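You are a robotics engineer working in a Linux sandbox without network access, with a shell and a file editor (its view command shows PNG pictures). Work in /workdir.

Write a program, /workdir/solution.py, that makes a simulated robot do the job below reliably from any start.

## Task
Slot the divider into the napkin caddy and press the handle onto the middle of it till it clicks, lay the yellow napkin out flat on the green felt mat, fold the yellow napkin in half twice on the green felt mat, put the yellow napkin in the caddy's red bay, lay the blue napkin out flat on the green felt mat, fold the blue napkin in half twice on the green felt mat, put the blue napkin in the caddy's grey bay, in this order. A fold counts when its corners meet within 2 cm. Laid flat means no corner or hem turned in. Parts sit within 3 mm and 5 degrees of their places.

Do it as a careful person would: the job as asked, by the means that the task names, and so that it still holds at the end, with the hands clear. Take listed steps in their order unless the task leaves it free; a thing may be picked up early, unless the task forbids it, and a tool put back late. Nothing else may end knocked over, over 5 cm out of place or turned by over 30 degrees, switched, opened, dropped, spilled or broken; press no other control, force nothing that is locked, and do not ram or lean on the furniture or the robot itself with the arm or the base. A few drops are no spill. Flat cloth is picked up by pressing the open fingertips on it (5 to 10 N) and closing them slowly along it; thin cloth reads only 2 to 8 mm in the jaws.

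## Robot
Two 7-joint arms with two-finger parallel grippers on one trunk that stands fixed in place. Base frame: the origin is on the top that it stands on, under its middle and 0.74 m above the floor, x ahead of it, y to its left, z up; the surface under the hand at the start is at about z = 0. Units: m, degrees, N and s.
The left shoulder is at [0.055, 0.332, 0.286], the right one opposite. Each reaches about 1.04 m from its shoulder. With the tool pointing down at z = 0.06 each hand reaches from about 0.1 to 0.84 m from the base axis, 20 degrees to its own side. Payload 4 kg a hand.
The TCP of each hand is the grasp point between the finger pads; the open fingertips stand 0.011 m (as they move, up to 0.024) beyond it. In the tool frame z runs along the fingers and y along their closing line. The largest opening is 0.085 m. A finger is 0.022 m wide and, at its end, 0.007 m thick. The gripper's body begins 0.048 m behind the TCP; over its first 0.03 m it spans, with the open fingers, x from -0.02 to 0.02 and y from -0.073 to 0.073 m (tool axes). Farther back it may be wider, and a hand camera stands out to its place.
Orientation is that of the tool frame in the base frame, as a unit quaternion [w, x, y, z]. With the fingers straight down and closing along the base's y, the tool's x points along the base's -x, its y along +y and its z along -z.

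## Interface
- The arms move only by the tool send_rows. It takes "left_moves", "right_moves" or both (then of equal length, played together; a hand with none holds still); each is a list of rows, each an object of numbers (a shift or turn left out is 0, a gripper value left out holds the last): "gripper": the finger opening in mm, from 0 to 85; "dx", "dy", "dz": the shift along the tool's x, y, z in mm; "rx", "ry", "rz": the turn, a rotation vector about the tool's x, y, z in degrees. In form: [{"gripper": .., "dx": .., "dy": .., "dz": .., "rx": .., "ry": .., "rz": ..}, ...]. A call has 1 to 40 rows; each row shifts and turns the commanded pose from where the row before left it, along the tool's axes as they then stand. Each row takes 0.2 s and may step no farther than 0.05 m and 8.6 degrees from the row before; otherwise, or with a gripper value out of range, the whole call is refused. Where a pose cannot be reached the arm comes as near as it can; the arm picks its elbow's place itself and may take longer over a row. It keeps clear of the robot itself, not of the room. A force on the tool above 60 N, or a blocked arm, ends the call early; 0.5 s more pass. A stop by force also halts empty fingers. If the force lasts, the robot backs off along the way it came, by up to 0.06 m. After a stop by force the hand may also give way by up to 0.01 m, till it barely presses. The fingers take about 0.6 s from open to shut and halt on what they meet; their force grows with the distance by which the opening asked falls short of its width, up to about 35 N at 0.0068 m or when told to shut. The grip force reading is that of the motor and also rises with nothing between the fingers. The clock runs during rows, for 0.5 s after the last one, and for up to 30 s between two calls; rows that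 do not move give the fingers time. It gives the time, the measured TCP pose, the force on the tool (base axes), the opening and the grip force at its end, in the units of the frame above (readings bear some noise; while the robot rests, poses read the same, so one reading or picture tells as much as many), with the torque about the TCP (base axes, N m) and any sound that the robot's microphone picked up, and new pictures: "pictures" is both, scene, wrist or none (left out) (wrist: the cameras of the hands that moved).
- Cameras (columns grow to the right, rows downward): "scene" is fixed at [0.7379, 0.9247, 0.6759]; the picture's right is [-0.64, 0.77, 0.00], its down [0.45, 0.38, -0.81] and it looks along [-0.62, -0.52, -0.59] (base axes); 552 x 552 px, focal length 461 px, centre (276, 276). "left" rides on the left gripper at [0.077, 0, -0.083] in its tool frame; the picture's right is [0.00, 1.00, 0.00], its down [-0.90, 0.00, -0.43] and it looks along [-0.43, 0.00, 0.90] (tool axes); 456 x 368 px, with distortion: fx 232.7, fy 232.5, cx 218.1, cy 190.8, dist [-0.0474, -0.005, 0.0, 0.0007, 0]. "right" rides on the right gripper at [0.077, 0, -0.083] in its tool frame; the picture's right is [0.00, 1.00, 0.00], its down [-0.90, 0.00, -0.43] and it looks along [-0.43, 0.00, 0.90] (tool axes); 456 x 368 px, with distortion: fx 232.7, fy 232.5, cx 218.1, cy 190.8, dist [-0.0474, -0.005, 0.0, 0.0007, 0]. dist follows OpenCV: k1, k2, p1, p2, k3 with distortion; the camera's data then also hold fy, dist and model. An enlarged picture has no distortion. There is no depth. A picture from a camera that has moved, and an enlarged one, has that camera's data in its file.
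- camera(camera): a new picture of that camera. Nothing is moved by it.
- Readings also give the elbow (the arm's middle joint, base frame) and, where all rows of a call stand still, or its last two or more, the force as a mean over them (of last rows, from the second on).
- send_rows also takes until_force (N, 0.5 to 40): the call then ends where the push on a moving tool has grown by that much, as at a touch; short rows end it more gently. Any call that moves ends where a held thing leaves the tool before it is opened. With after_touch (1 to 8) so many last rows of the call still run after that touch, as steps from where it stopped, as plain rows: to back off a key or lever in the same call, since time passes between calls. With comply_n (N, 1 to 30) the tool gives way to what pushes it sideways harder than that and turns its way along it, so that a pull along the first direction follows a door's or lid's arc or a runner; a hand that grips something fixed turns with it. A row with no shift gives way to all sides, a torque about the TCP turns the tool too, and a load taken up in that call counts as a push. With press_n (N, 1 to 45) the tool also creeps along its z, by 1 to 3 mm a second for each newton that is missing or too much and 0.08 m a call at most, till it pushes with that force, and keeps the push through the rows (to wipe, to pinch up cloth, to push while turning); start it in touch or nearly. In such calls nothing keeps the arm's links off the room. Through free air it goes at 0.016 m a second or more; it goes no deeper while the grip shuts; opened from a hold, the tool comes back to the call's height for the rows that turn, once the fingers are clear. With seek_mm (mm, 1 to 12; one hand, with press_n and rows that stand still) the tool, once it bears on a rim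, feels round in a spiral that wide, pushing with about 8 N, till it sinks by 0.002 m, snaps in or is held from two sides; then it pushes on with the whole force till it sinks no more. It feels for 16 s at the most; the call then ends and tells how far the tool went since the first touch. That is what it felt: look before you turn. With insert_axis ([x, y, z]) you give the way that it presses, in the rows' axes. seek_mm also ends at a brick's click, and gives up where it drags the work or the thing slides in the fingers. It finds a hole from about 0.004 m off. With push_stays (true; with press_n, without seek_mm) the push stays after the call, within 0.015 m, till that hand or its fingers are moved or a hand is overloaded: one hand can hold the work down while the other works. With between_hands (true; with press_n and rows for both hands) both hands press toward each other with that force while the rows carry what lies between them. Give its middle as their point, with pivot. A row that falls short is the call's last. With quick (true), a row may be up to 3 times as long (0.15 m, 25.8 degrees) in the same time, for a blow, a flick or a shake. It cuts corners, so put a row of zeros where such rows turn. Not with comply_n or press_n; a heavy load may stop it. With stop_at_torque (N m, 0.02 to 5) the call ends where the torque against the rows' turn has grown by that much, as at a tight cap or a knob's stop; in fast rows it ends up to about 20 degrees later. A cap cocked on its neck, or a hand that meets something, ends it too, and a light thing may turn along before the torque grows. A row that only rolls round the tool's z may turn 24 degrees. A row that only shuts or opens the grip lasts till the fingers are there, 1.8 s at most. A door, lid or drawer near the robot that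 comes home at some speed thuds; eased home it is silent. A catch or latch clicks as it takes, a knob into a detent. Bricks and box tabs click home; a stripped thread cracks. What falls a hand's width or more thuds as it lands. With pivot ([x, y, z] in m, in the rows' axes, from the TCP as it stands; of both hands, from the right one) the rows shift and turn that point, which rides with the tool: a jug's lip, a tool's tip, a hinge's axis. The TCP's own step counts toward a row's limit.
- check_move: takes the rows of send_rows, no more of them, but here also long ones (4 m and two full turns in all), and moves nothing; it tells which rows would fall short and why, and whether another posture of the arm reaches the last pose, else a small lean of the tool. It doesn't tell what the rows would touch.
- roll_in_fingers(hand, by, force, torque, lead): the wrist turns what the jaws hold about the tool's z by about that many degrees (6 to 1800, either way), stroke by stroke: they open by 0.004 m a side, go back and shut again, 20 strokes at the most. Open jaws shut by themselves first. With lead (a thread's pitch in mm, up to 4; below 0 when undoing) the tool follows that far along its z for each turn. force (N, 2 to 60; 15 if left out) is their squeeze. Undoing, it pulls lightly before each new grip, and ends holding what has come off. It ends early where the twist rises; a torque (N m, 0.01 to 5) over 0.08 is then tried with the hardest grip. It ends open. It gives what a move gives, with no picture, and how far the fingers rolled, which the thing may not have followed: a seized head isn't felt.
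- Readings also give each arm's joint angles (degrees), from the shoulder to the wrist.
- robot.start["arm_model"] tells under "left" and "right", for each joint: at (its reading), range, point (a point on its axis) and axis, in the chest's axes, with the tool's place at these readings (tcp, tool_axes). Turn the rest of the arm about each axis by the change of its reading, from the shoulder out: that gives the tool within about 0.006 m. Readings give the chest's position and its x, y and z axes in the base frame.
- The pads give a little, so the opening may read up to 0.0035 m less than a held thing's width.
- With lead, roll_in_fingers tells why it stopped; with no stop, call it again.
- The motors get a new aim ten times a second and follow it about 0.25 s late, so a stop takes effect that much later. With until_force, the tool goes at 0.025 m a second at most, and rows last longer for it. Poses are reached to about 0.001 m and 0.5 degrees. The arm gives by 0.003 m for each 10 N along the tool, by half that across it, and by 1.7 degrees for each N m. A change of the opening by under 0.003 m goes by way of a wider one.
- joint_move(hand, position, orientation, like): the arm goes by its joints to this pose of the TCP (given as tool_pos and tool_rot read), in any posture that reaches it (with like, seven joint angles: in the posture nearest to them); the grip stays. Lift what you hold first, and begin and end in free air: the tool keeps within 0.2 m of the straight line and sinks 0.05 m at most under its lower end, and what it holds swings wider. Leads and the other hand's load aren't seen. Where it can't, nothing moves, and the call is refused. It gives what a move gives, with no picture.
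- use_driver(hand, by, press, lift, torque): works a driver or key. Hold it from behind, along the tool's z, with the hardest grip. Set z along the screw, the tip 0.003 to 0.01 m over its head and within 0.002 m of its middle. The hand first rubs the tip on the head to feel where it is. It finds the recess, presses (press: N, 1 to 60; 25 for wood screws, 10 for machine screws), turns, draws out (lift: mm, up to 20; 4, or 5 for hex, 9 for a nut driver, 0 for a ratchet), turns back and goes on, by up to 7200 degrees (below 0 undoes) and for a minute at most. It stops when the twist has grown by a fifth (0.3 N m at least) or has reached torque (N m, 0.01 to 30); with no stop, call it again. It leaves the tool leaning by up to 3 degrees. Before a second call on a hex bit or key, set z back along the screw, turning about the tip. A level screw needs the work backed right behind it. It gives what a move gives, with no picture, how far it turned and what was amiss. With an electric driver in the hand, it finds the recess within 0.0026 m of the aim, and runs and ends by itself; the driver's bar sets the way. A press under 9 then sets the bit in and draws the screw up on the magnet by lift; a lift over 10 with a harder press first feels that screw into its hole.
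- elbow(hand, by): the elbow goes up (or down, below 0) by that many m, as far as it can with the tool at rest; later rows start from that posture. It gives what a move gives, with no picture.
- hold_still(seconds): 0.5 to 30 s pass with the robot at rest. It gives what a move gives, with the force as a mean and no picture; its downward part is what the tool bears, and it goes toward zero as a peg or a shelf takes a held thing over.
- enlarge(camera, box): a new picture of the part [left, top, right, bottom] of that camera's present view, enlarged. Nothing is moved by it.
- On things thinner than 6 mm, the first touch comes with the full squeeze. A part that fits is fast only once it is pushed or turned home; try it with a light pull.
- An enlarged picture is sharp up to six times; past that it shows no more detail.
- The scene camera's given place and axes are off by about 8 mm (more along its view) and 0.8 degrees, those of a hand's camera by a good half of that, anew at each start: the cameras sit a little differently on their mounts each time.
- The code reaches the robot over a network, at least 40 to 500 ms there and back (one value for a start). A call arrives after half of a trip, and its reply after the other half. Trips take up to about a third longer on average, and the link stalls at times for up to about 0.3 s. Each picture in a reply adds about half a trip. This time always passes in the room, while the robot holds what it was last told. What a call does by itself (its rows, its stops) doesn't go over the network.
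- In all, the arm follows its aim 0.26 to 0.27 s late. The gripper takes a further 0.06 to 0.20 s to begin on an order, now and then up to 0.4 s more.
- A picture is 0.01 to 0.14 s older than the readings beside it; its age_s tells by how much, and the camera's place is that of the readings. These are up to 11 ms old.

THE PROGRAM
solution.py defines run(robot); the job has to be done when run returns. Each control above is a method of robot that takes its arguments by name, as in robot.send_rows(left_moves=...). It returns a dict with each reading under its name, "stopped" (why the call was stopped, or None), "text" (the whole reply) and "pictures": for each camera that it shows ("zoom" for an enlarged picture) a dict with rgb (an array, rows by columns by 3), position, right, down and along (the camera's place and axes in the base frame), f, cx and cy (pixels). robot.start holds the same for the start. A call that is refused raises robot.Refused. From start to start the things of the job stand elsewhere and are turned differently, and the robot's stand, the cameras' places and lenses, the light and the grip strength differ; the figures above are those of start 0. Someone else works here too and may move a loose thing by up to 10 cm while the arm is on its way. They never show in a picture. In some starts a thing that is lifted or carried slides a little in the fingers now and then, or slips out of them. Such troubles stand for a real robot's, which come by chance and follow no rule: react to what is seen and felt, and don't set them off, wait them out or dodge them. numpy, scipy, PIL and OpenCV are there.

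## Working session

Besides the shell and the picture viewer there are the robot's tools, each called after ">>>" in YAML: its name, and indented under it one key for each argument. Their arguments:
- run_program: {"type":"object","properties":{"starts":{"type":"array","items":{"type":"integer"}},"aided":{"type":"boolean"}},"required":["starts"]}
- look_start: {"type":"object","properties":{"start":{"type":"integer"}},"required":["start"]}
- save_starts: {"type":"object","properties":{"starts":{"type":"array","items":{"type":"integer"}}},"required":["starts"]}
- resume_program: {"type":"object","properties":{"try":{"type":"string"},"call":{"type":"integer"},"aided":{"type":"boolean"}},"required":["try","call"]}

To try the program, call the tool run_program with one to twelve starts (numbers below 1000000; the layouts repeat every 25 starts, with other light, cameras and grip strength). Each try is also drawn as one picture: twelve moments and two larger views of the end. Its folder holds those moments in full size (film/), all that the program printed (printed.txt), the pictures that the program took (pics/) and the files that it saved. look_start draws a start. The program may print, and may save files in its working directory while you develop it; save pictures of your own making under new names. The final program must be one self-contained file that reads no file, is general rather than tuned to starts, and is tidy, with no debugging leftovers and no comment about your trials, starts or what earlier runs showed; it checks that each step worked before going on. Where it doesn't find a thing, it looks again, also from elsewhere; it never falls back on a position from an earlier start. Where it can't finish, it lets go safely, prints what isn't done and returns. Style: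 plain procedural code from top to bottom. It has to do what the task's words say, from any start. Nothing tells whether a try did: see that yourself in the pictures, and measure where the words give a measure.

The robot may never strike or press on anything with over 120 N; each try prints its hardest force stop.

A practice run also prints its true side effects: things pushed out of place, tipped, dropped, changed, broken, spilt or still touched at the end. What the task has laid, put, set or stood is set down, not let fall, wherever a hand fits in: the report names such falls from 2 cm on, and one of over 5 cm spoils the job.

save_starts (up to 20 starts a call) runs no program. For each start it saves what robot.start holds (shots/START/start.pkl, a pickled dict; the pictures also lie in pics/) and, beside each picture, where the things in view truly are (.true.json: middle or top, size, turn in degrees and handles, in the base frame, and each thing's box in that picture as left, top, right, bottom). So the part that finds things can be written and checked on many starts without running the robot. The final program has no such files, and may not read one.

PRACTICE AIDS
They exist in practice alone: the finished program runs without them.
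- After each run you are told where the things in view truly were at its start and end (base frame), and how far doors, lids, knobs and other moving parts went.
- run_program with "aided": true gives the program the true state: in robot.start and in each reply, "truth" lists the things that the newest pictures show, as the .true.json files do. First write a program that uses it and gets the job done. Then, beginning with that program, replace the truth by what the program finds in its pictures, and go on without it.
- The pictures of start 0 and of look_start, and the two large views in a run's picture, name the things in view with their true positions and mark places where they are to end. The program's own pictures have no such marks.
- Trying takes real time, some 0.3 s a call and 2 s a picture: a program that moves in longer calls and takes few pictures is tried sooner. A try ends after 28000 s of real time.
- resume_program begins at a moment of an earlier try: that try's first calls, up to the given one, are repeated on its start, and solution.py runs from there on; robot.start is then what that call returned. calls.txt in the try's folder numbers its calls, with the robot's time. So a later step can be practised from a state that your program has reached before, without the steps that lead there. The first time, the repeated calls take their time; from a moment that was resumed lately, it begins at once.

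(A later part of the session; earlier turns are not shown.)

```bash
cd /workdir && ls && wc -l src/* exp/* tools/* && cat src/10_core.py
```

```text
exp
pics
runs
shots
solution.py
src
start0
tools
view
  290 src/10_core.py
  260 src/20_vision.py
  169 src/50_cloth.py
   75 src/90_dev.py
  121 src/xlib.py
    9 exp/e1.py
   36 exp/e2.py
   12 tools/build.py
   25 tools/col.py
   14 tools/mont.py
  794 tools/sol.py
   11 tools/summ.py
 1816 total
"""Assemble the napkin caddy, then spread, fold and stow the yellow and the blue napkin.

Lengths are in m and angles in degrees, in the robot's base frame. A hand's "stance" is
[x, y, z, yaw, lean_x, lean_y]: the place of its shut fingertips, the heading of its camera side,
and how far the fingers lean from straight down toward x and y. A "pose" is (TCP, rotation matrix).
"""
import cv2
import numpy as np
from scipy import ndimage
from scipy.optimize import least_squares
from scipy.spatial.transform import Rotation

HANDS = ("left", "right")
OTHER = {"left": "right", "right": "left"}
UPPER_ARM, FOREARM, WRIST_TO_TCP, TCP_TO_TIP = 0.4208, 0.3143, 0.3095, 0.024
GIVE = np.array([0.00015, 0.00015, 0.0003])
CAMERA_AT = np.array([0.077, 0.0, -0.083])
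CAMERA_AXES = np.array([[0, 1, 0], [-0.903, 0, -0.4296], [-0.4296, 0, 0.903]])
REST = {"left": np.array([0.2, 0.72, 0.22, 0, 0, 0]), "right": np.array([0.32, -0.02, 0.22, 60, 0, 0])}
# Balls that cover a hand: x, y, z in the tool frame, and radius.
HAND_BALLS = np.array([
    [0, 0, 0.005, 0.022], [0, 0.02, -0.02, 0.026], [0, -0.02, -0.02, 0.026],
    [0, 0.042, -0.057, 0.028], [0, -0.042, -0.057, 0.028], [0, 0, -0.11, 0.046], [-0.032, 0, -0.09, 0.03],
    [0.079, 0, -0.089, 0.027], [0.06, 0.025, -0.14, 0.029], [0.06, -0.025, -0.14, 0.029],
    [0, 0, -0.16, 0.043], [0, 0, -0.21, 0.043], [0, 0, -0.26, 0.048], [0, 0, -0.31, 0.058]])
UP = np.array([0.0, 0.0, 1.0])

# The robot, its last reply, the poses it was last told, and what has been measured so far.
STATE = {}


class Setback(Exception):
    """A step did not work out; the caller looks again or gives up."""


# ---------------------------------------------------------------- geometry

def unit(vector):
    return np.asarray(vector, float) / max(np.linalg.norm(vector), 1e-12)


def heading(vector):
    return float(np.degrees(np.arctan2(vector[1], vector[0])))


def toward(angle):
    return np.array([np.cos(np.radians(angle)), np.sin(np.radians(angle))])


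def wrap(angle, period=360):
    return (angle + period / 2) % period - period / 2


def turn(axes, angles):
    return Rotation.from_euler(axes, angles, degrees=True).as_matrix()


def stance(xy, z, yaw, lean=(0, 0)):
    return np.array([xy[0], xy[1], z, yaw, lean[0], lean[1]], float)


def at_height(s, z):
    return np.r_[s[:2], z, s[3:]]


def pose_of(stances):
    s = np.asarray(stances, float)
    zero = np.zeros(s.shape[:-1])
    lean = Rotation.from_rotvec(np.stack([s[..., 5], -s[..., 4], zero], -1), degrees=True)
    yaw = Rotation.from_rotvec(np.stack([zero, zero, s[..., 3]], -1), degrees=True)
    rot = (lean * yaw).as_matrix() * [1, -1, -1]
    return s[..., :3] - TCP_TO_TIP * rot[..., 2], rot


def stance_of(pose):
    pos, rot = pose
    lean = unit(rot[:2, 2]) * np.degrees(np.arccos(np.clip(-rot[2, 2], -1, 1)))
    upright = Rotation.from_rotvec([-lean[1], lean[0], 0], degrees=True).as_matrix() @ rot
    return np.r_[pos + TCP_TO_TIP * rot[:, 2], heading(upright[:, 0]), lean]


# ---------------------------------------------------------------- model of the arms

def solve_arm(hand, pos, rot):
    """Elbow-up joint angles (without the third joint), elbows and wrists for arrays of poses."""
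    shoulder = STATE["shoulder"][hand]
    wrist = pos - WRIST_TO_TCP * rot[:, :, 2]
    w = wrist - shoulder
    azimuth = np.arctan2(w[:, 1], w[:, 0])
    bend = np.arccos(np.clip(((w ** 2).sum(1) - UPPER_ARM ** 2 - FOREARM ** 2) / (2 * UPPER_ARM * FOREARM), -1, 1))
    pitch = (np.arctan2(np.hypot(w[:, 0], w[:, 1]), w[:, 2])
             - np.arctan2(FOREARM * np.sin(bend), UPPER_ARM + FOREARM * np.cos(bend)))
    elbow = shoulder + UPPER_ARM * np.c_[np.sin(pitch) * np.cos(azimuth), np.sin(pitch) * np.sin(azimuth), np.cos(pitch)]
    m = Rotation.from_euler("ZY", np.c_[azimuth, pitch + bend]).inv().as_matrix() @ rot * [-1, -1, 1]
    joints = np.c_[azimuth, pitch, bend, np.arctan2(m[:, 1, 2], m[:, 0, 2]),
                   np.arccos(np.clip(m[:, 2, 2], -1, 1)), np.arctan2(m[:, 2, 1], -m[:, 2, 0])]
    return np.degrees(joints), elbow, wrist


def poses_of_joints(hand, joints):
    upper = turn("ZY", joints[:, :2])
    fore = turn("ZY", np.c_[joints[:, 0], joints[:, 1] + joints[:, 2]])
    rot = fore @ turn("ZYZ", joints[:, 3:]) * [-1, -1, 1]
    reach = UPPER_ARM * upper[:, :, 2] + FOREARM * fore[:, :, 2] + WRIST_TO_TCP * rot[:, :, 2]
    return STATE["shoulder"][hand] + reach, rot


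def joints_at(hand, pose):
    return solve_arm(hand, pose[0][None], pose[1][None])[0][0]


def arm_body(hand, pos, rot):
    """For arrays of poses: the balls that cover the arm (centres, radii), its ease, and its joint angles.

    Ease is the least margin to a joint's end, the robot's columns, the table and the caddy:
    below 0 a pose is out of the question, from 1 on it is comfortable.
    """
    pos, rot = np.reshape(pos, (-1, 3)), np.reshape(rot, (-1, 3, 3))
    q, elbow, wrist = solve_arm(hand, pos, rot)
    shoulder = STATE["shoulder"][hand]
    grip = pos[:, None] + np.einsum("nij,kj->nki", rot, HAND_BALLS[:, :3])
    links = [wrist + (elbow - wrist) * k for k in (0.2, 0.4, 0.6, 0.8, 1)]
    links += [elbow + (shoulder - elbow) * k for k in (0.2, 0.4, 0.6, 0.8)]
    centres = np.concatenate([grip, np.stack(links, 1)], 1)
    radii = np.r_[HAND_BALLS[:, 3], 0.05, 0.05, 0.05, 0.058, 0.068, 0.058, 0.055, 0.055, 0.06]
    outer, size = centres[:, :-5], radii[:-5]
    posts = [(s[:2], low, high, r) for s in STATE["shoulder"].values() for low, high, r in ((0, 0.3, 0.047), (0.27, 0.3, 0.066))]
    posts += [((0, 0), 0, 0.09, 0.05), ((-0.01, 0), 0, 2, 0.035)]
    gap = np.full(len(pos), 1.0)
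    for xy, low, high, radius in posts:
        beyond = outer[..., 2] - np.clip(outer[..., 2], low, high)
        gap = np.minimum(gap, (np.hypot(np.linalg.norm(outer[..., :2] - xy, axis=2), beyond) - size - radius).min(1))
    room = (outer[:, 3:, 2] - size[3:]).min(1)
    for middle, axes, half in STATE["obstacles"]:
        outside = np.maximum(np.abs((outer - middle) @ axes) - half, 0)
        room = np.minimum(room, (np.linalg.norm(outside, axis=2) - size).min(1))
    ease = np.min([(143 - q[:, 2]) / 6, (q[:, 2] - 18) / 20, (135 - abs(q[:, 3])) / 40, (q[:, 4] - 9) / 12,
                   (113 - q[:, 4]) / 10, (168 - abs(q[:, 5])) / 25, (165 - abs(q[:, 0])) / 10,
                   (np.linalg.norm((wrist - shoulder)[:, :2], axis=1) - 0.14) / 0.06,
                   (gap - 0.008) / 0.02, (room - 0.002) / 0.01], 0)
    return centres, radii, ease, q


def gap_between(body, other):
    return (np.linalg.norm(body[0][:, :, None] - other[0][:, None], axis=3) - body[1][:, None] - other[1]).min((1, 2))


def ease_of(tracks):
    """The least ease along tracks of poses that are played together; a hand without a track holds still."""
    bodies = {hand: arm_body(hand, *tracks.get(hand, STATE["aim"][hand])) for hand in HANDS}
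    if any(np.abs(np.diff(bodies[hand][3], axis=0)).max(initial=0) > 90 for hand in tracks):
        return -1.0
    margins = [bodies[hand][2] for hand in tracks] + [(gap_between(*bodies.values()) - 0.008) / 0.025]
    # A track may begin in a tight spot as long as it gets no tighter.
    return min(m.min() if m[0] > 0.1 or len(m) == 1 else m.min() - m[0] + 0.1 for m in margins)


# ---------------------------------------------------------------- moving

def measured(hand):
    w, x, y, z = STATE["reply"][hand + "_tool_rot"]
    return np.array(STATE["reply"][hand + "_tool_pos"]), Rotation.from_quat([x, y, z, w]).as_matrix()


def opening(hand):
    return STATE["reply"][hand + "_grip_width"]


def force_on(hand):
    return np.array(STATE["reply"].get(hand + "_mean force", STATE["reply"][hand + "_contact_force"]))


def present(hand, near_yaw=0.0):
    s = stance_of(STATE["aim"][hand])
    s[3] = near_yaw + wrap(s[3] - near_yaw)
    return s


def send(rows, **options):
    """Send rows ({hand: list}). After a stop or a press, the hands' aims are where they have got to."""
    STATE["reply"] = STATE["robot"].send_rows(**{hand + "_moves": rows[hand] for hand in rows}, **options)
    if STATE["reply"]["stopped"] or "press_n" in options:
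        for hand in rows:
            pos, rot = measured(hand)
            STATE["aim"][hand] = pos - rot @ (GIVE * (STATE["reply"][hand + "_contact_force"] @ rot)), rot
    return STATE["reply"]["stopped"]


def set_grip(hands, mm, wait=1):
    send({hand: [{"gripper": float(mm)}] + [{"dz": 0.0}] * wait for hand in hands})


def pause(hands, count=3):
    send({hand: [{"dz": 0.0}] * count for hand in hands})


def play(tracks, step=0.04, grip=None, settle=2, **options):
    """Follow finely sampled tracks of poses, easing in and out. Gives True if a touch ended the move."""
    cost = np.max([np.maximum(np.linalg.norm(np.diff(pos, axis=0), axis=1) / step,
                              Rotation.from_matrix(rot[:-1].transpose(0, 2, 1) @ rot[1:]).magnitude() / np.radians(7.5))
                   for pos, rot in tracks.values()], 0)
    progress = np.r_[0, np.cumsum(cost + 1e-9)]
    ramp = [0.25, 0.6] if step > 0.006 else []
    speeds = np.array(ramp + [1.0] * int(max(1, np.ceil(progress[-1] - 2 * sum(ramp)))) + ramp[::-1])
    marks = np.interp(np.cumsum(speeds) / speeds.sum() * progress[-1], progress, np.arange(len(progress)))
    rows = {}
    for hand, (pos, rot) in tracks.items():
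        p, r = STATE["aim"][hand]
        rows[hand] = []
        for mark in marks:
            i = min(int(mark), len(pos) - 2)
            p_next = pos[i] + (mark - i) * (pos[i + 1] - pos[i])
            r_next = rot[i] @ (Rotation.from_matrix(rot[i].T @ rot[i + 1]) ** (mark - i)).as_matrix()
            change = np.r_[r.T @ (p_next - p) * 1000, Rotation.from_matrix(r.T @ r_next).as_rotvec(degrees=True)]
            rows[hand].append(dict(zip(("dx", "dy", "dz", "rx", "ry", "rz"), change.tolist())))
            p, r = p_next, r_next
        rows[hand] += [{"dz": 0.0}] * settle
        if grip is not None:
            rows[hand][0]["gripper"] = float(grip)
    for first in range(0, len(marks) + settle, 40):
        stopped = send({hand: rows[hand][first:first + 40] for hand in rows}, **options)
        if stopped and "until_force" in options and "as much as was asked" in stopped:
            return True
        if stopped:
            raise Setback(stopped)
    for hand, (pos, rot) in tracks.items():
        if np.linalg.norm(measured(hand)[0] - pos[-1]) > (0.012 if settle else 0.025):
            raise Setback(f"the {hand} hand fell short of its aim")
        p, r = measured(hand)
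        trust = 0.3 if settle else 0.0
        STATE["aim"][hand] = pos[-1] + trust * (p - pos[-1]), rot[-1] @ (Rotation.from_matrix(rot[-1].T @ r) ** trust).as_matrix()
    return False


def track_through(stances, samples=12):
    stances = np.array(stances)
    marks = np.linspace(0, len(stances) - 1, samples * (len(stances) - 1) + 1)
    return pose_of(np.stack([np.interp(marks, np.arange(len(stances)), column) for column in stances.T], 1))


def move(ways, **options):
    """Go in straight lines through stances ({hand: list}), both hands in step."""
    return play({hand: track_through([present(hand, way[0][3]), *way]) for hand, way in ways.items()}, **options)


def shift(hands, offset, **options):
    return move({hand: [present(hand) + np.r_[offset, 0, 0, 0]] for hand in hands}, **options)


def travel(goals, **options):
    """Bring hands to stances through free air, by the joints, on a way that keeps the arms apart."""
    now = {hand: joints_at(hand, STATE["aim"][hand]) for hand in goals}
    end = {hand: joints_at(hand, pose_of(goals[hand])) for hand in goals}
    floor = {hand: min(present(hand)[2], goals[hand][2], 0.11) - 0.012 for hand in goals}
    routes = {}
    for hand in goals:
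        a, b, rest = now[hand], end[hand], joints_at(hand, pose_of(REST[hand]))
        a_high, b_high = (joints_at(hand, pose_of(at_height(s, max(s[2], 0.17)))) for s in (present(hand), goals[hand]))
        routes[hand] = []
        for way in ([a, b], [a, a_high, b_high, b], [a, a_high, b_high, b, b, b, b], [a, a, a, a, a_high, b_high, b],
                    [a, a_high, rest, b_high, b], [a, a_high, rest, rest, rest, b_high, b]):
            marks = np.linspace(0, len(way) - 1, 97)
            track = poses_of_joints(hand, np.stack([np.interp(marks, range(len(way)), j) for j in np.array(way).T], 1))
            if (track[0][:, 2] + TCP_TO_TIP * track[1][:, 2, 2]).min() > floor[hand]:
                routes[hand].append(track)
    best, best_ease = None, 0.0
    for choice in sorted(np.ndindex(*[len(r) for r in routes.values()]), key=sum):
        tracks = {hand: routes[hand][i] for hand, i in zip(routes, choice)}
        ease = min(ease_of(tracks), 0.6)
        if ease > best_ease + (0.1 if best else 0):
            best, best_ease = tracks, ease
        if best_ease >= 0.5:
            break
    if best is None:
        raise Setback("no clear way for the arms")
    play(best, **options)


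def easiest(hand, stances, costs, other=None):
    """The stance that is cheapest and comfortable, with the other hand where it is or at the given stance."""
    body = arm_body(hand, *pose_of(stances))
    other_pose = STATE["aim"][OTHER[hand]] if other is None else pose_of(other)
    ease = np.minimum(body[2], (gap_between(body, arm_body(OTHER[hand], *other_pose)) - 0.008) / 0.025)
    way = np.abs(body[3] - joints_at(hand, STATE["aim"][hand])).max(1)
    total = np.where(ease > 0.1, np.array(costs) + 2 * np.maximum(1 - ease, 0) + way / 300, np.inf)
    if not np.isfinite(total.min()):
        raise Setback(f"out of the {hand} hand's reach")
    return np.array(stances[int(total.argmin())])
```

```bash
cd /workdir && cat src/20_vision.py src/50_cloth.py
```

```text
# ---------------------------------------------------------------- seeing

MAT_TOP = 0.003
# Colours as ranges of log(red / green) and log(blue / green).
COLOURS = {
    "yellow": ((0.05, 0.45), (-2.5, -0.68)), "blue": ((-0.75, -0.1), (0.1, 0.7)),
    "felt": ((-0.45, -0.11), (-0.36, -0.06)), "table": ((-0.07, 0.18), (-0.3, -0.02)),
    "red": ((0.58, 1.3), (-0.4, 0.1)), "wood": ((0.18, 0.58), (-0.85, -0.38))}


def view_of(picture, camera):
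    """A picture with its camera's data; for a hand's camera also the pixels that the fingers leave free."""
    view = {"camera": camera, "rgb": np.ascontiguousarray(picture["rgb"]), "given_pos": np.array(picture["position"]),
            "given_axes": np.array([picture["right"], picture["down"], picture["along"]]),
            "f": np.array([picture["f"], picture.get("fy", picture["f"])]),
            "centre": np.array([picture["cx"], picture["cy"]]) - 0.5, "dist": np.array(picture.get("dist", [0.0] * 5))}
    view["pos"], view["axes"] = mounted(view, STATE["mount"][camera])
    view["free"] = np.ones(view["rgb"].shape[:2], np.uint8)
    if camera in HANDS:
        rot = view["given_axes"].T @ CAMERA_AXES
        view["tool"] = view["given_pos"] - rot @ CAMERA_AT, rot
        jaw = opening(camera) / 2
        end = TCP_TO_TIP + 0.002 - 0.013 * (jaw / 0.0425) ** 2
        boxes = [(0.013, (jaw - 0.002, jaw + 0.016), (-0.03, end)), (0.021, (jaw - 0.002, jaw + 0.036), (-0.04, end - 0.036)),
                 (0.021, (0, 0.075), (-0.07, -0.045))]
        for side in (1, -1):
            for half, ys, zs in boxes:
                box = np.array([[x, side * y, z] for x in (-half, half) for y in ys for z in zs])
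                outline = project(dict(view, dist=np.zeros(5)), view["tool"][0] + box @ rot.T)
                cv2.fillConvexPoly(view["free"], cv2.convexHull(outline.round().astype(np.int32)), 0)
    return view


def mounted(view, error):
    """A camera's place and axes, corrected by its mounting error (shift and turn in its own axes)."""
    axes = view["given_axes"]
    return view["given_pos"] + error[:3] @ axes, Rotation.from_rotvec(error[3:]).as_matrix() @ axes


def project(view, points):
    local = (np.asarray(points) - view["pos"]) @ view["axes"].T
    xy = np.clip(local[..., :2] / np.maximum(local[..., 2:], 1e-3), -1.8, 1.8)
    k1, k2, p1, p2, _ = view["dist"]
    x, y, r2 = xy[..., 0], xy[..., 1], np.minimum((xy ** 2).sum(-1), 3)
    radial = 1 + k1 * r2 + k2 * r2 ** 2
    bent = np.stack([x * radial + 2 * p1 * x * y + p2 * (r2 + 2 * x * x), y * radial + p1 * (r2 + 2 * y * y) + 2 * p2 * x * y], -1)
    return bent * view["f"] + view["centre"]


def rays(view, pixels):
    xy = ((np.reshape(pixels, (-1, 1, 2)) - view["centre"]) / view["f"]).astype(float)
    xy = cv2.undistortPoints(xy, np.eye(3), view["dist"])[:, 0]
    return np.c_[xy, np.ones(len(xy))] @ view["axes"]


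def on_level(view, pixels, z):
    d = rays(view, pixels)
    return view["pos"] + d * ((z - view["pos"][2]) / d[:, 2])[:, None]


def sample(view, points):
    """The colours at a two-dimensional array of points in the room, and which of them are in sight."""
    pixels = project(view, points).astype(np.float32)
    rgb = cv2.remap(view["rgb"].astype(np.float32), pixels, None, cv2.INTER_LINEAR, borderMode=cv2.BORDER_REPLICATE)
    return rgb, cv2.remap(view["free"], pixels, None, cv2.INTER_NEAREST) > 0


def level_grid(middle, half, z, cell):
    ticks = np.arange(-half, half, cell)
    return np.stack(np.broadcast_arrays(middle[0] + ticks[None], middle[1] + ticks[:, None], z), -1)


def chroma(rgb):
    log = np.log(np.asarray(rgb, np.float32) + 4)
    return log[..., 0] - log[..., 1], log[..., 2] - log[..., 1]


def coloured(rgb, name):
    (red, blue), (reds, blues) = chroma(rgb), COLOURS[name]
    return (red > reds[0]) & (red < reds[1]) & (blue > blues[0]) & (blue < blues[1]) & (np.max(rgb, -1) > 16)


def disc(radius):
    return cv2.getStructuringElement(cv2.MORPH_ELLIPSE, (2 * radius + 1, 2 * radius + 1))


def opened(mask, radius):
    return cv2.morphologyEx(mask.astype(np.uint8), cv2.MORPH_OPEN, disc(radius)) > 0


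def closed(mask, radius):
    return cv2.morphologyEx(mask.astype(np.uint8), cv2.MORPH_CLOSE, disc(radius)) > 0


def largest(mask):
    labels, count = ndimage.label(mask)
    return labels == 1 + np.argmax(np.bincount(labels.ravel())[1:]) if count else mask


def snapshot(camera):
    view = view_of(STATE["robot"].camera(camera=camera)["pictures"][camera], camera)
    dev_view(view)  # DEV
    return view


def close_up(camera, points):
    """An enlarged picture of the part of a camera's view that holds these points."""
    lens = STATE["lens"][camera]
    if camera in HANDS:
        pos, rot = measured(camera)
        lens = dict(lens, given_pos=pos + rot @ CAMERA_AT, given_axes=CAMERA_AXES @ rot.T)
    lens["pos"], lens["axes"] = mounted(lens, STATE["mount"][camera])
    size = np.array(lens["rgb"].shape[1::-1])
    pixels = project(lens, np.reshape(points, (-1, 3)))
    low = np.clip(pixels.min(0), 0, size - 40)
    high = np.clip(pixels.max(0), low + 40, size)
    box = [int(v) for v in (*low, *high)]
    view = view_of(STATE["robot"].enlarge(camera=camera, box=box)["pictures"]["zoom"], camera)
    dev_view(view)  # DEV
    return view


def square_round(middle, half, z):
    return np.array([[middle[0] + a * half, middle[1] + b * half, z] for a in (-1, 1) for b in (-1, 1)])


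def viewpoint(hand, target, height, yaw=None, other=None):
    """A stance from which the hand's camera looks down on a point from about this height, past its fingers."""
    stances, costs = [], []
    for heading_ in range(-180, 180, 15):
        for slant, side in [(0, 0)] + [(s, a) for s in (8, 16, 26, 38) for a in range(0, 360, 45)]:
            s = stance((0, 0), 0, heading_, 11 * toward(heading_) + slant * toward(side))
            stances.append(s)
            costs.append(slant / 12 + (0 if yaw is None else abs(wrap(heading_ - yaw)) / 20))
    stances = np.array(stances)
    pos, rot = pose_of(stances)
    sight = rot @ [-np.sin(np.radians(11)), 0, np.cos(np.radians(11))]
    stances[:, :3] = np.r_[target[:2], 0] - height * sight - (pos + rot @ CAMERA_AT)
    return easiest(hand, stances, np.where(stances[:, 2] > 0.09, costs, np.inf), other)


def find_edge(view, start, end, outward, reach, is_edge, count=30):
    """Pixels on a colour step near the line from start to end.

    is_edge(inner, outer) tells from the colours on both sides whether a step is the wanted one.
    """
    points = np.linspace(start, end, count)
    pixels = project(view, points)
    along = project(view, points + 0.001 * unit(end - start)) - pixels
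    across = along[:, ::-1] * [1, -1] / np.maximum(np.linalg.norm(along, axis=1), 1e-9)[:, None]
    across *= np.sign(((project(view, points + 0.001 * outward) - pixels) * across).sum(1))[:, None]
    span = reach * view["f"][0] / np.linalg.norm(points[count // 2] - view["pos"]) + 4
    ticks = np.arange(-span, span, 0.25)
    grid = (pixels[:, None] + ticks[None, :, None] * across[:, None]).astype(np.float32)
    rgb = cv2.remap(cv2.GaussianBlur(view["rgb"].astype(np.float32), (0, 0), 0.7), grid, None, cv2.INTER_LINEAR)
    free = ndimage.minimum_filter1d(cv2.remap(view["free"], grid, None, cv2.INTER_NEAREST), 29, axis=1)[:, 12:-12]
    slope = np.linalg.norm(rgb[:, 14:-10] - rgb[:, 10:-14], axis=2)
    peak = (slope >= ndimage.maximum_filter1d(slope, 13, axis=1)) & is_edge(rgb[:, :-24], rgb[:, 24:]) & (free > 0)
    found = []
    for i in range(count):
        k = int(np.argmax(slope[i] * peak[i]))
        if peak[i, k] and 4 <= k < slope.shape[1] - 4:
            weights = np.maximum(slope[i, k - 4:k + 5] - 0.6 * slope[i, k], 0)
            found.append(pixels[i] + across[i] * (weights @ ticks[k + 8:k + 17]) / max(weights.sum(), 1e-9))
    return np.reshape(found, (-1, 2))


def miss(view, pixels, start, end):
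    """By how much the rays through these pixels pass the line from start to end, as angles."""
    d = rays(view, pixels)
    return d @ unit(np.cross(start - view["pos"], end - view["pos"])) / np.linalg.norm(d, axis=1)


# ---------------------------------------------------------------- the mat, and calibration on its edges

def mat_edges(mat, eye):
    """The four lines (start, end, outward) that bound the mat as it is seen from a point."""
    middle, axes = np.r_[mat[:2], 0], turn("z", mat[2])
    edges = []
    for axis, sign in ((0, 1), (0, -1), (1, 1), (1, -1)):
        outward, along = sign * axes[:, axis], axes[:, 1 - axis] * (mat[4 - axis] / 2 - 0.008)
        centre = middle + outward * mat[3 + axis] / 2
        centre[2] = 0 if (eye - centre) @ outward > 0 else MAT_TOP
        edges.append((centre - along, centre + along, outward))
    return edges


def rough_mat(view):
    """Middle, turn and size of the mat from one picture."""
    grid = level_grid((0.2, 0.35), 0.6, MAT_TOP, 0.004)
    rgb, seen = sample(view, grid)
    felt = largest(opened(coloured(cv2.blur(rgb, (3, 3)), "felt") & seen, 4))
    if felt.sum() * 0.004 ** 2 < 0.05:
        return None
    middle, size, angle = cv2.minAreaRect((grid[felt][:, :2] * 1000).astype(np.float32))
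    size = size if abs(wrap(angle, 180)) < 45 else size[::-1]
    return np.array([middle[0] / 1000, middle[1] / 1000, wrap(angle, 90), size[0] / 1000, size[1] / 1000])


def fit_mat_and_mounts(views, mat):
    """Adjust the mat and the three cameras' mounting errors until all pictures agree on the mat's edges."""
    cameras = list(STATE["mount"])
    spread = np.concatenate([[0.008] * 3 + [0.014] * 3 if c == "scene" else [0.004] * 3 + [0.008] * 3 for c in cameras])

    def felt_to_table(inner, outer):
        return coloured(inner, "felt") & coloured(outer, "table") & (outer.sum(-1) > 1.5 * inner.sum(-1))

    def adopt(x):
        STATE["mount"] = dict(zip(cameras, (x[5:] * spread).reshape(-1, 6)))
        for view in views:
            view["pos"], view["axes"] = mounted(view, STATE["mount"][view["camera"]])

    def residuals(x):
        adopt(x)
        misses = [miss(view, pixels, *mat_edges(x[:5], view["pos"])[k][:2]) * view["f"][0] for view, k, pixels in seen]
        return np.r_[np.concatenate(misses), 0.3 * x[5:]]

    x = np.r_[mat, np.zeros(len(spread))]
    for reach in (0.04, 0.012, 0.005):
        seen = [(view, k, find_edge(view, *edge, reach, felt_to_table, 40))
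                for view in views for k, edge in enumerate(mat_edges(x[:5], view["pos"]))]
        seen = [entry for entry in seen if len(entry[2]) > 5]
        if len(seen) < 8:
            raise Setback("the mat's edges are not in sight")
        fit = least_squares(residuals, x, loss="soft_l1", f_scale=0.4, x_scale=[0.003, 0.003, 1, 0.003, 0.003] + [1] * len(spread), max_nfev=25)
        x = fit.x
        adopt(x)
    dev_log("mat", x[:5], "rms", np.sqrt(np.mean(fit.fun ** 2)), len(seen), STATE["mount"])  # DEV
    return x[:5]


def survey():
    """Find the mat and calibrate the cameras on it."""
    mat = rough_mat(STATE["lens"]["scene"])
    travel(REST, grip=85)
    views = [snapshot("scene")]
    if mat is None:
        mat = rough_mat(views[0])
    if mat is None:
        travel({"left": viewpoint("left", (0.27, 0.4), 0.5)})
        mat = rough_mat(snapshot("left"))
    if mat is None:
        raise Setback("the green mat is not in sight")
    for hand, looks in (("right", ((0.42, 150, 0, 0), (0.36, 70, 0, 0), (0.3, -20, 0.06, -0.06))),
                        ("left", ((0.46, -90, 0, 0), (0.28, -45, 0.1, 0.08), (0.4, 20, 0.05, 0), (0.27, 120, 0.1, 0.1), (0.42, 170, 0.03, 0.05)))):
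        for height, yaw, dx, dy in looks:
            travel({hand: viewpoint(hand, mat[:2] + (dx, dy), height, yaw, REST[OTHER[hand]]), OTHER[hand]: REST[OTHER[hand]]}, settle=4)
            views.append(snapshot(hand))
    STATE["mat"] = fit_mat_and_mounts(views, mat)


def begin(robot):
    start = robot.start
    STATE.clear()
    STATE.update(robot=robot, reply=start, obstacles=[], mount={c: np.zeros(6) for c in (*HANDS, "scene")})
    STATE["shoulder"] = {hand: np.r_[start["arm_model"][hand]["point"][0][:2], 0] + start["chest position"] for hand in HANDS}
    STATE["aim"] = {hand: measured(hand) for hand in HANDS}
    STATE["lens"] = {camera: view_of(picture, camera) for camera, picture in start["pictures"].items()}


# ---------------------------------------------------------------- seeing a napkin

CELL = 0.001


def napkin_in(view, colour, middle, half=0.3, z=MAT_TOP + 0.002):
    """The napkin as seen from above: picture, mask and outline (anticlockwise, a point each mm), or None."""
    grid = level_grid(middle, half, z, CELL)
    rgb, seen = sample(view, grid)
    smooth = cv2.GaussianBlur(rgb, (0, 0), 0.8)
    dyed = opened(coloured(smooth, colour) & seen, 1)
    body = largest(opened(closed(dyed, 5), 3))
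    if body.sum() < 600:
        return None
    felt = opened(coloured(smooth, "felt") & seen, 2)
    near = cv2.dilate(body.astype(np.uint8), disc(8)) > 0
    mask = closed(dyed & near, 5)
    if felt.sum() > 500:
        inside = (np.abs((grid[..., :2] - STATE["mat"][:2]) @ turn("z", STATE["mat"][2])[:2, :2]) < STATE["mat"][3:] / 2 - 0.004).all(-1)
        stripes = inside & near & seen & (smooth[..., 0] > 1.7 * np.median(smooth[felt][:, 0]))
        mask = (mask & ~inside) | closed((dyed & near) | stripes, 2)
    mask = ndimage.binary_fill_holes(largest(opened(mask, 1)))
    contour = max(cv2.findContours(mask.astype(np.uint8), cv2.RETR_EXTERNAL, cv2.CHAIN_APPROX_NONE)[0], key=len)[::-1, 0]
    line = ndimage.gaussian_filter1d(grid[contour[:, 1], contour[:, 0], :2], 1.2, axis=0, mode="wrap")
    run_ = np.r_[0, np.cumsum(np.linalg.norm(np.diff(line, axis=0), axis=1))]
    outline = np.stack([np.interp(np.arange(0, run_[-1], CELL), run_, c) for c in line.T], 1)
    hidden = cv2.erode(seen.astype(np.uint8), disc(3), borderValue=0) == 0
    return {"rgb": rgb, "mask": mask, "origin": grid[0, 0, :2], "outline": outline, "middle": grid[mask][:, :2].mean(0),
            "area": mask.sum() * CELL ** 2, "hidden": hidden, "whole": (mask & hidden).sum() < 12, "eye": view["pos"]}


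def cell_of(napkin, xy):
    return np.clip(np.round((np.asarray(xy) - napkin["origin"]) / CELL).astype(int), 0, len(napkin["mask"]) - 1)


def tips_of(napkin):
    """The outline's convex points, each with its place, its angle, and the directions of its two sides."""
    line = napkin["outline"]

    def bend(span):
        ahead, behind = np.roll(line, -span, 0) - line, line - np.roll(line, span, 0)
        return wrap(np.degrees(np.arctan2(ahead[:, 1], ahead[:, 0]) - np.arctan2(behind[:, 1], behind[:, 0])))

    sharp = bend(6) + bend(16)
    tips = []
    for i in np.flatnonzero((sharp == ndimage.maximum_filter1d(sharp, 21, mode="wrap")) & (sharp > 55)):
        sides = [unit(line[(i + 24 * way) % len(line)] - line[(i + 4 * way) % len(line)]) for way in (1, -1)]
        column, row = cell_of(napkin, line[i])
        if not napkin["hidden"][row, column]:
            tips.append({"at": line[i], "index": i, "sides": sides, "inward": unit(sides[0] + sides[1]), "sharp": sharp[i],
                         "angle": np.degrees(np.arccos(np.clip(sides[0] @ sides[1], -1, 1)))})
    return tips


def look_at_napkin(colour, near):
    """Look down on the napkin, which is expected near a point, with the hand that is better placed."""
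    hand = "left" if near[1] > 0.27 else "right"
    travel({hand: viewpoint(hand, near, 0.46 if hand == "left" else 0.36, other=REST[OTHER[hand]]), OTHER[hand]: REST[OTHER[hand]]}, grip=85, settle=3)
    napkin = napkin_in(snapshot(hand), colour, near)
    low, high = napkin["outline"].min(0) - 0.02, napkin["outline"].max(0) + 0.02
    return napkin_in(close_up(hand, [[x, y, 0] for x in (low[0], high[0]) for y in (low[1], high[1])]), colour, napkin["middle"])


# ---------------------------------------------------------------- handling cloth

SIDE = 0.25
PINCH_MM = 30


def pinch_stance(xy, yaw, lean):
    """Fingertips on the table at a point, leaning about the closing line so that both touch."""
    edge = 0.009 * np.clip(lean / 10, -1, 1)
    return stance(xy + edge * np.cos(np.radians(lean)) * toward(yaw), MAT_TOP + abs(edge * np.sin(np.radians(lean))), yaw, lean * toward(yaw))


def pinch(stances, width=PINCH_MM, press=6):
    """Press the open fingertips on the cloth and shut them along it."""
    move({hand: [s + [0, 0, 0.012, 0, 0, 0]] for hand, s in stances.items()}, step=0.02, grip=width)
    send({hand: [{"dz": 0.0}] * 4 for hand in stances}, press_n=press)
    send({hand: [{"gripper": width * k / 6, "dz": 0.01} for k in range(5, -1, -1)] + [{"dz": 0.01}] * 3 for hand in stances}, press_n=press)


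def let_go(hands, mm=35):
    set_grip(hands, mm)
    shift(hands, (0, 0, 0.07), step=0.02, settle=0)


def plan_pair(first, second, hold):
    """Which hand pinches which point and how: the two ways (lists of stances) from the table to holding it up."""
    plans = []
    for points in ({"left": first, "right": second}, {"left": second, "right": first}):
        line = points["left"] - points["right"]
        swing, middle, half = wrap(90 - heading(line)), (first + second) / 2, np.linalg.norm(line) / 2
        options = {}
        for hand, sign in (("left", 1), ("right", -1)):
            ways, costs = [], []
            for flip in (0, 180):
                for twist in (0, 20, -20, 40, -40, 65, -65):
                    for lean in (0, 12, -12, 22, -22, 32, -32, 42, -42):
                        a = pinch_stance(points[hand], heading(line) + flip + twist, lean)
                        b = stance(hold + [0, sign * half], 0.27, heading(line) + flip + swing, (0, -20) if hand == "left" else (10, 30))
                        way = [a, at_height(a, 0.08)]
                        for k in (0.25, 0.5, 0.75, 1):
                            way.append(way[1] + k * (b - way[1]))
                            way[-1][:2] = middle + k * (hold - middle) + sign * half * toward(heading(line) + k * swing)
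                            way[-1][2] = 0.08 + 0.19 * min(1, 2 * k)
                        ways.append(way)
                        costs.append((twist / 40) ** 2 + (lean / 40) ** 2 + 0.5 * ((flip == 0) == (hand == "left")))
            options[hand] = []
            for i in np.argsort(costs):
                body = arm_body(hand, *track_through(ways[i], 2))
                if body[2].min() > 0.1 and np.abs(np.diff(body[3], axis=0)).max() < 90:
                    options[hand].append((costs[i] + 2 * max(0, 1 - body[2].min()), ways[i], body))
            options[hand].sort(key=lambda option: option[0])
        pairs = sorted(((a, b) for a in options["left"][:30] for b in options["right"][:30]), key=lambda p: p[0][0] + p[1][0])
        for left, right in pairs:
            if gap_between(left[2], right[2]).min() > 0.018:
                plans.append((left[0] + right[0] + abs(swing) / 120, {"left": left[1], "right": right[1]}))
                break
    return min(plans, key=lambda plan: plan[0]) if plans else None


def stretch():
    """Draw the hands apart till the cloth between them is taut; gives their distance."""
    span = present("left")[1] - present("right")[1]
    more = (0.37 - span) / 2
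    taut = move({"left": [present("left") + [0, more, 0, 0, 0, 0]], "right": [present("right") - [0, more, 0, 0, 0, 0]]}, step=0.003, until_force=2.5)
    dev_log("stretch", span, taut, present("left")[1] - present("right")[1], opening("left"), opening("right"))  # DEV
    return present("left")[1] - present("right")[1]


def lay_down(end_x, middle_y, depth):
    """Lower the hanging cloth while drawing it toward the robot, so that it trails out flat."""
    half = (present("left")[1] - present("right")[1]) / 2 - 0.002
    ways = {}
    for hand, sign in (("left", 1), ("right", -1)):
        now, y, options = present(hand), middle_y + sign * half, []
        for twist in (0, 20, -20, 40, -40):
            for lean in (0, 10, 20, 30, 40):
                for forward in (0, 10, 20):
                    top = np.r_[end_x + depth + 0.05, y, depth + 0.02, now[3:]]
                    end = stance((end_x, y), MAT_TOP + 0.008, now[3] + twist, (-forward, -sign * lean))
                    options.append(((twist / 30) ** 2 + ((lean - 15) / 25) ** 2 + (forward / 20) ** 2, [top, end + [0.035, 0, 0.012, 0, 0, 0], end]))
        scored = [(cost + 3 * max(0, 1 - ease) + 100 * (ease < 0), way) for cost, way in options for ease in [arm_body(hand, *track_through([now, *way], 4))[2].min()]]
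        best = min(scored, key=lambda entry: entry[0])
        dev_log("lay", hand, best[0], best[1][-1])  # DEV
        ways[hand] = best[1]
    move({hand: way[:1] for hand, way in ways.items()}, step=0.02, settle=4)
    dev_snap("hang", [end_x + depth, middle_y, 0.14], 0.2)  # DEV
    move({hand: way[1:] for hand, way in ways.items()}, step=0.025)
    dev_snap("laid", [end_x + 0.1, middle_y, 0.03], 0.2)  # DEV
    let_go(HANDS)


def drag_onto_mat(point, inward):
    """Lift the napkin by one point and trail it out across the mat."""
    options = [(pinch_stance(point, heading(inward) + twist, lean), (wrap(twist, 180) / 60) ** 2 + (lean / 30) ** 2)
               for twist in range(0, 360, 20) for lean in (0, 12, -12, 24, -24, 36, -36)]
    grasp = easiest("right", *zip(*options), REST["left"])
    travel({"right": at_height(grasp, 0.1), "left": REST["left"]}, grip=PINCH_MM)
    pinch({"right": grasp})
    x, y = STATE["mat"][0] + 0.07, STATE["mat"][1]
    shift(["right"], (0, 0, 0.15), settle=0)
    travel({"right": stance((x, 0.25), 0.36, 80, (10, 30))}, settle=0)
    move({"right": [stance((x, 0.52), 0.35, 80, (18, 58))]}, step=0.03, settle=3)
    move({"right": [stance((x, 0.21), 0.03, 80, (0, 10)), stance((x, 0.18), 0.012, 80, (0, 10))]}, step=0.03)
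    let_go(["right"])
```

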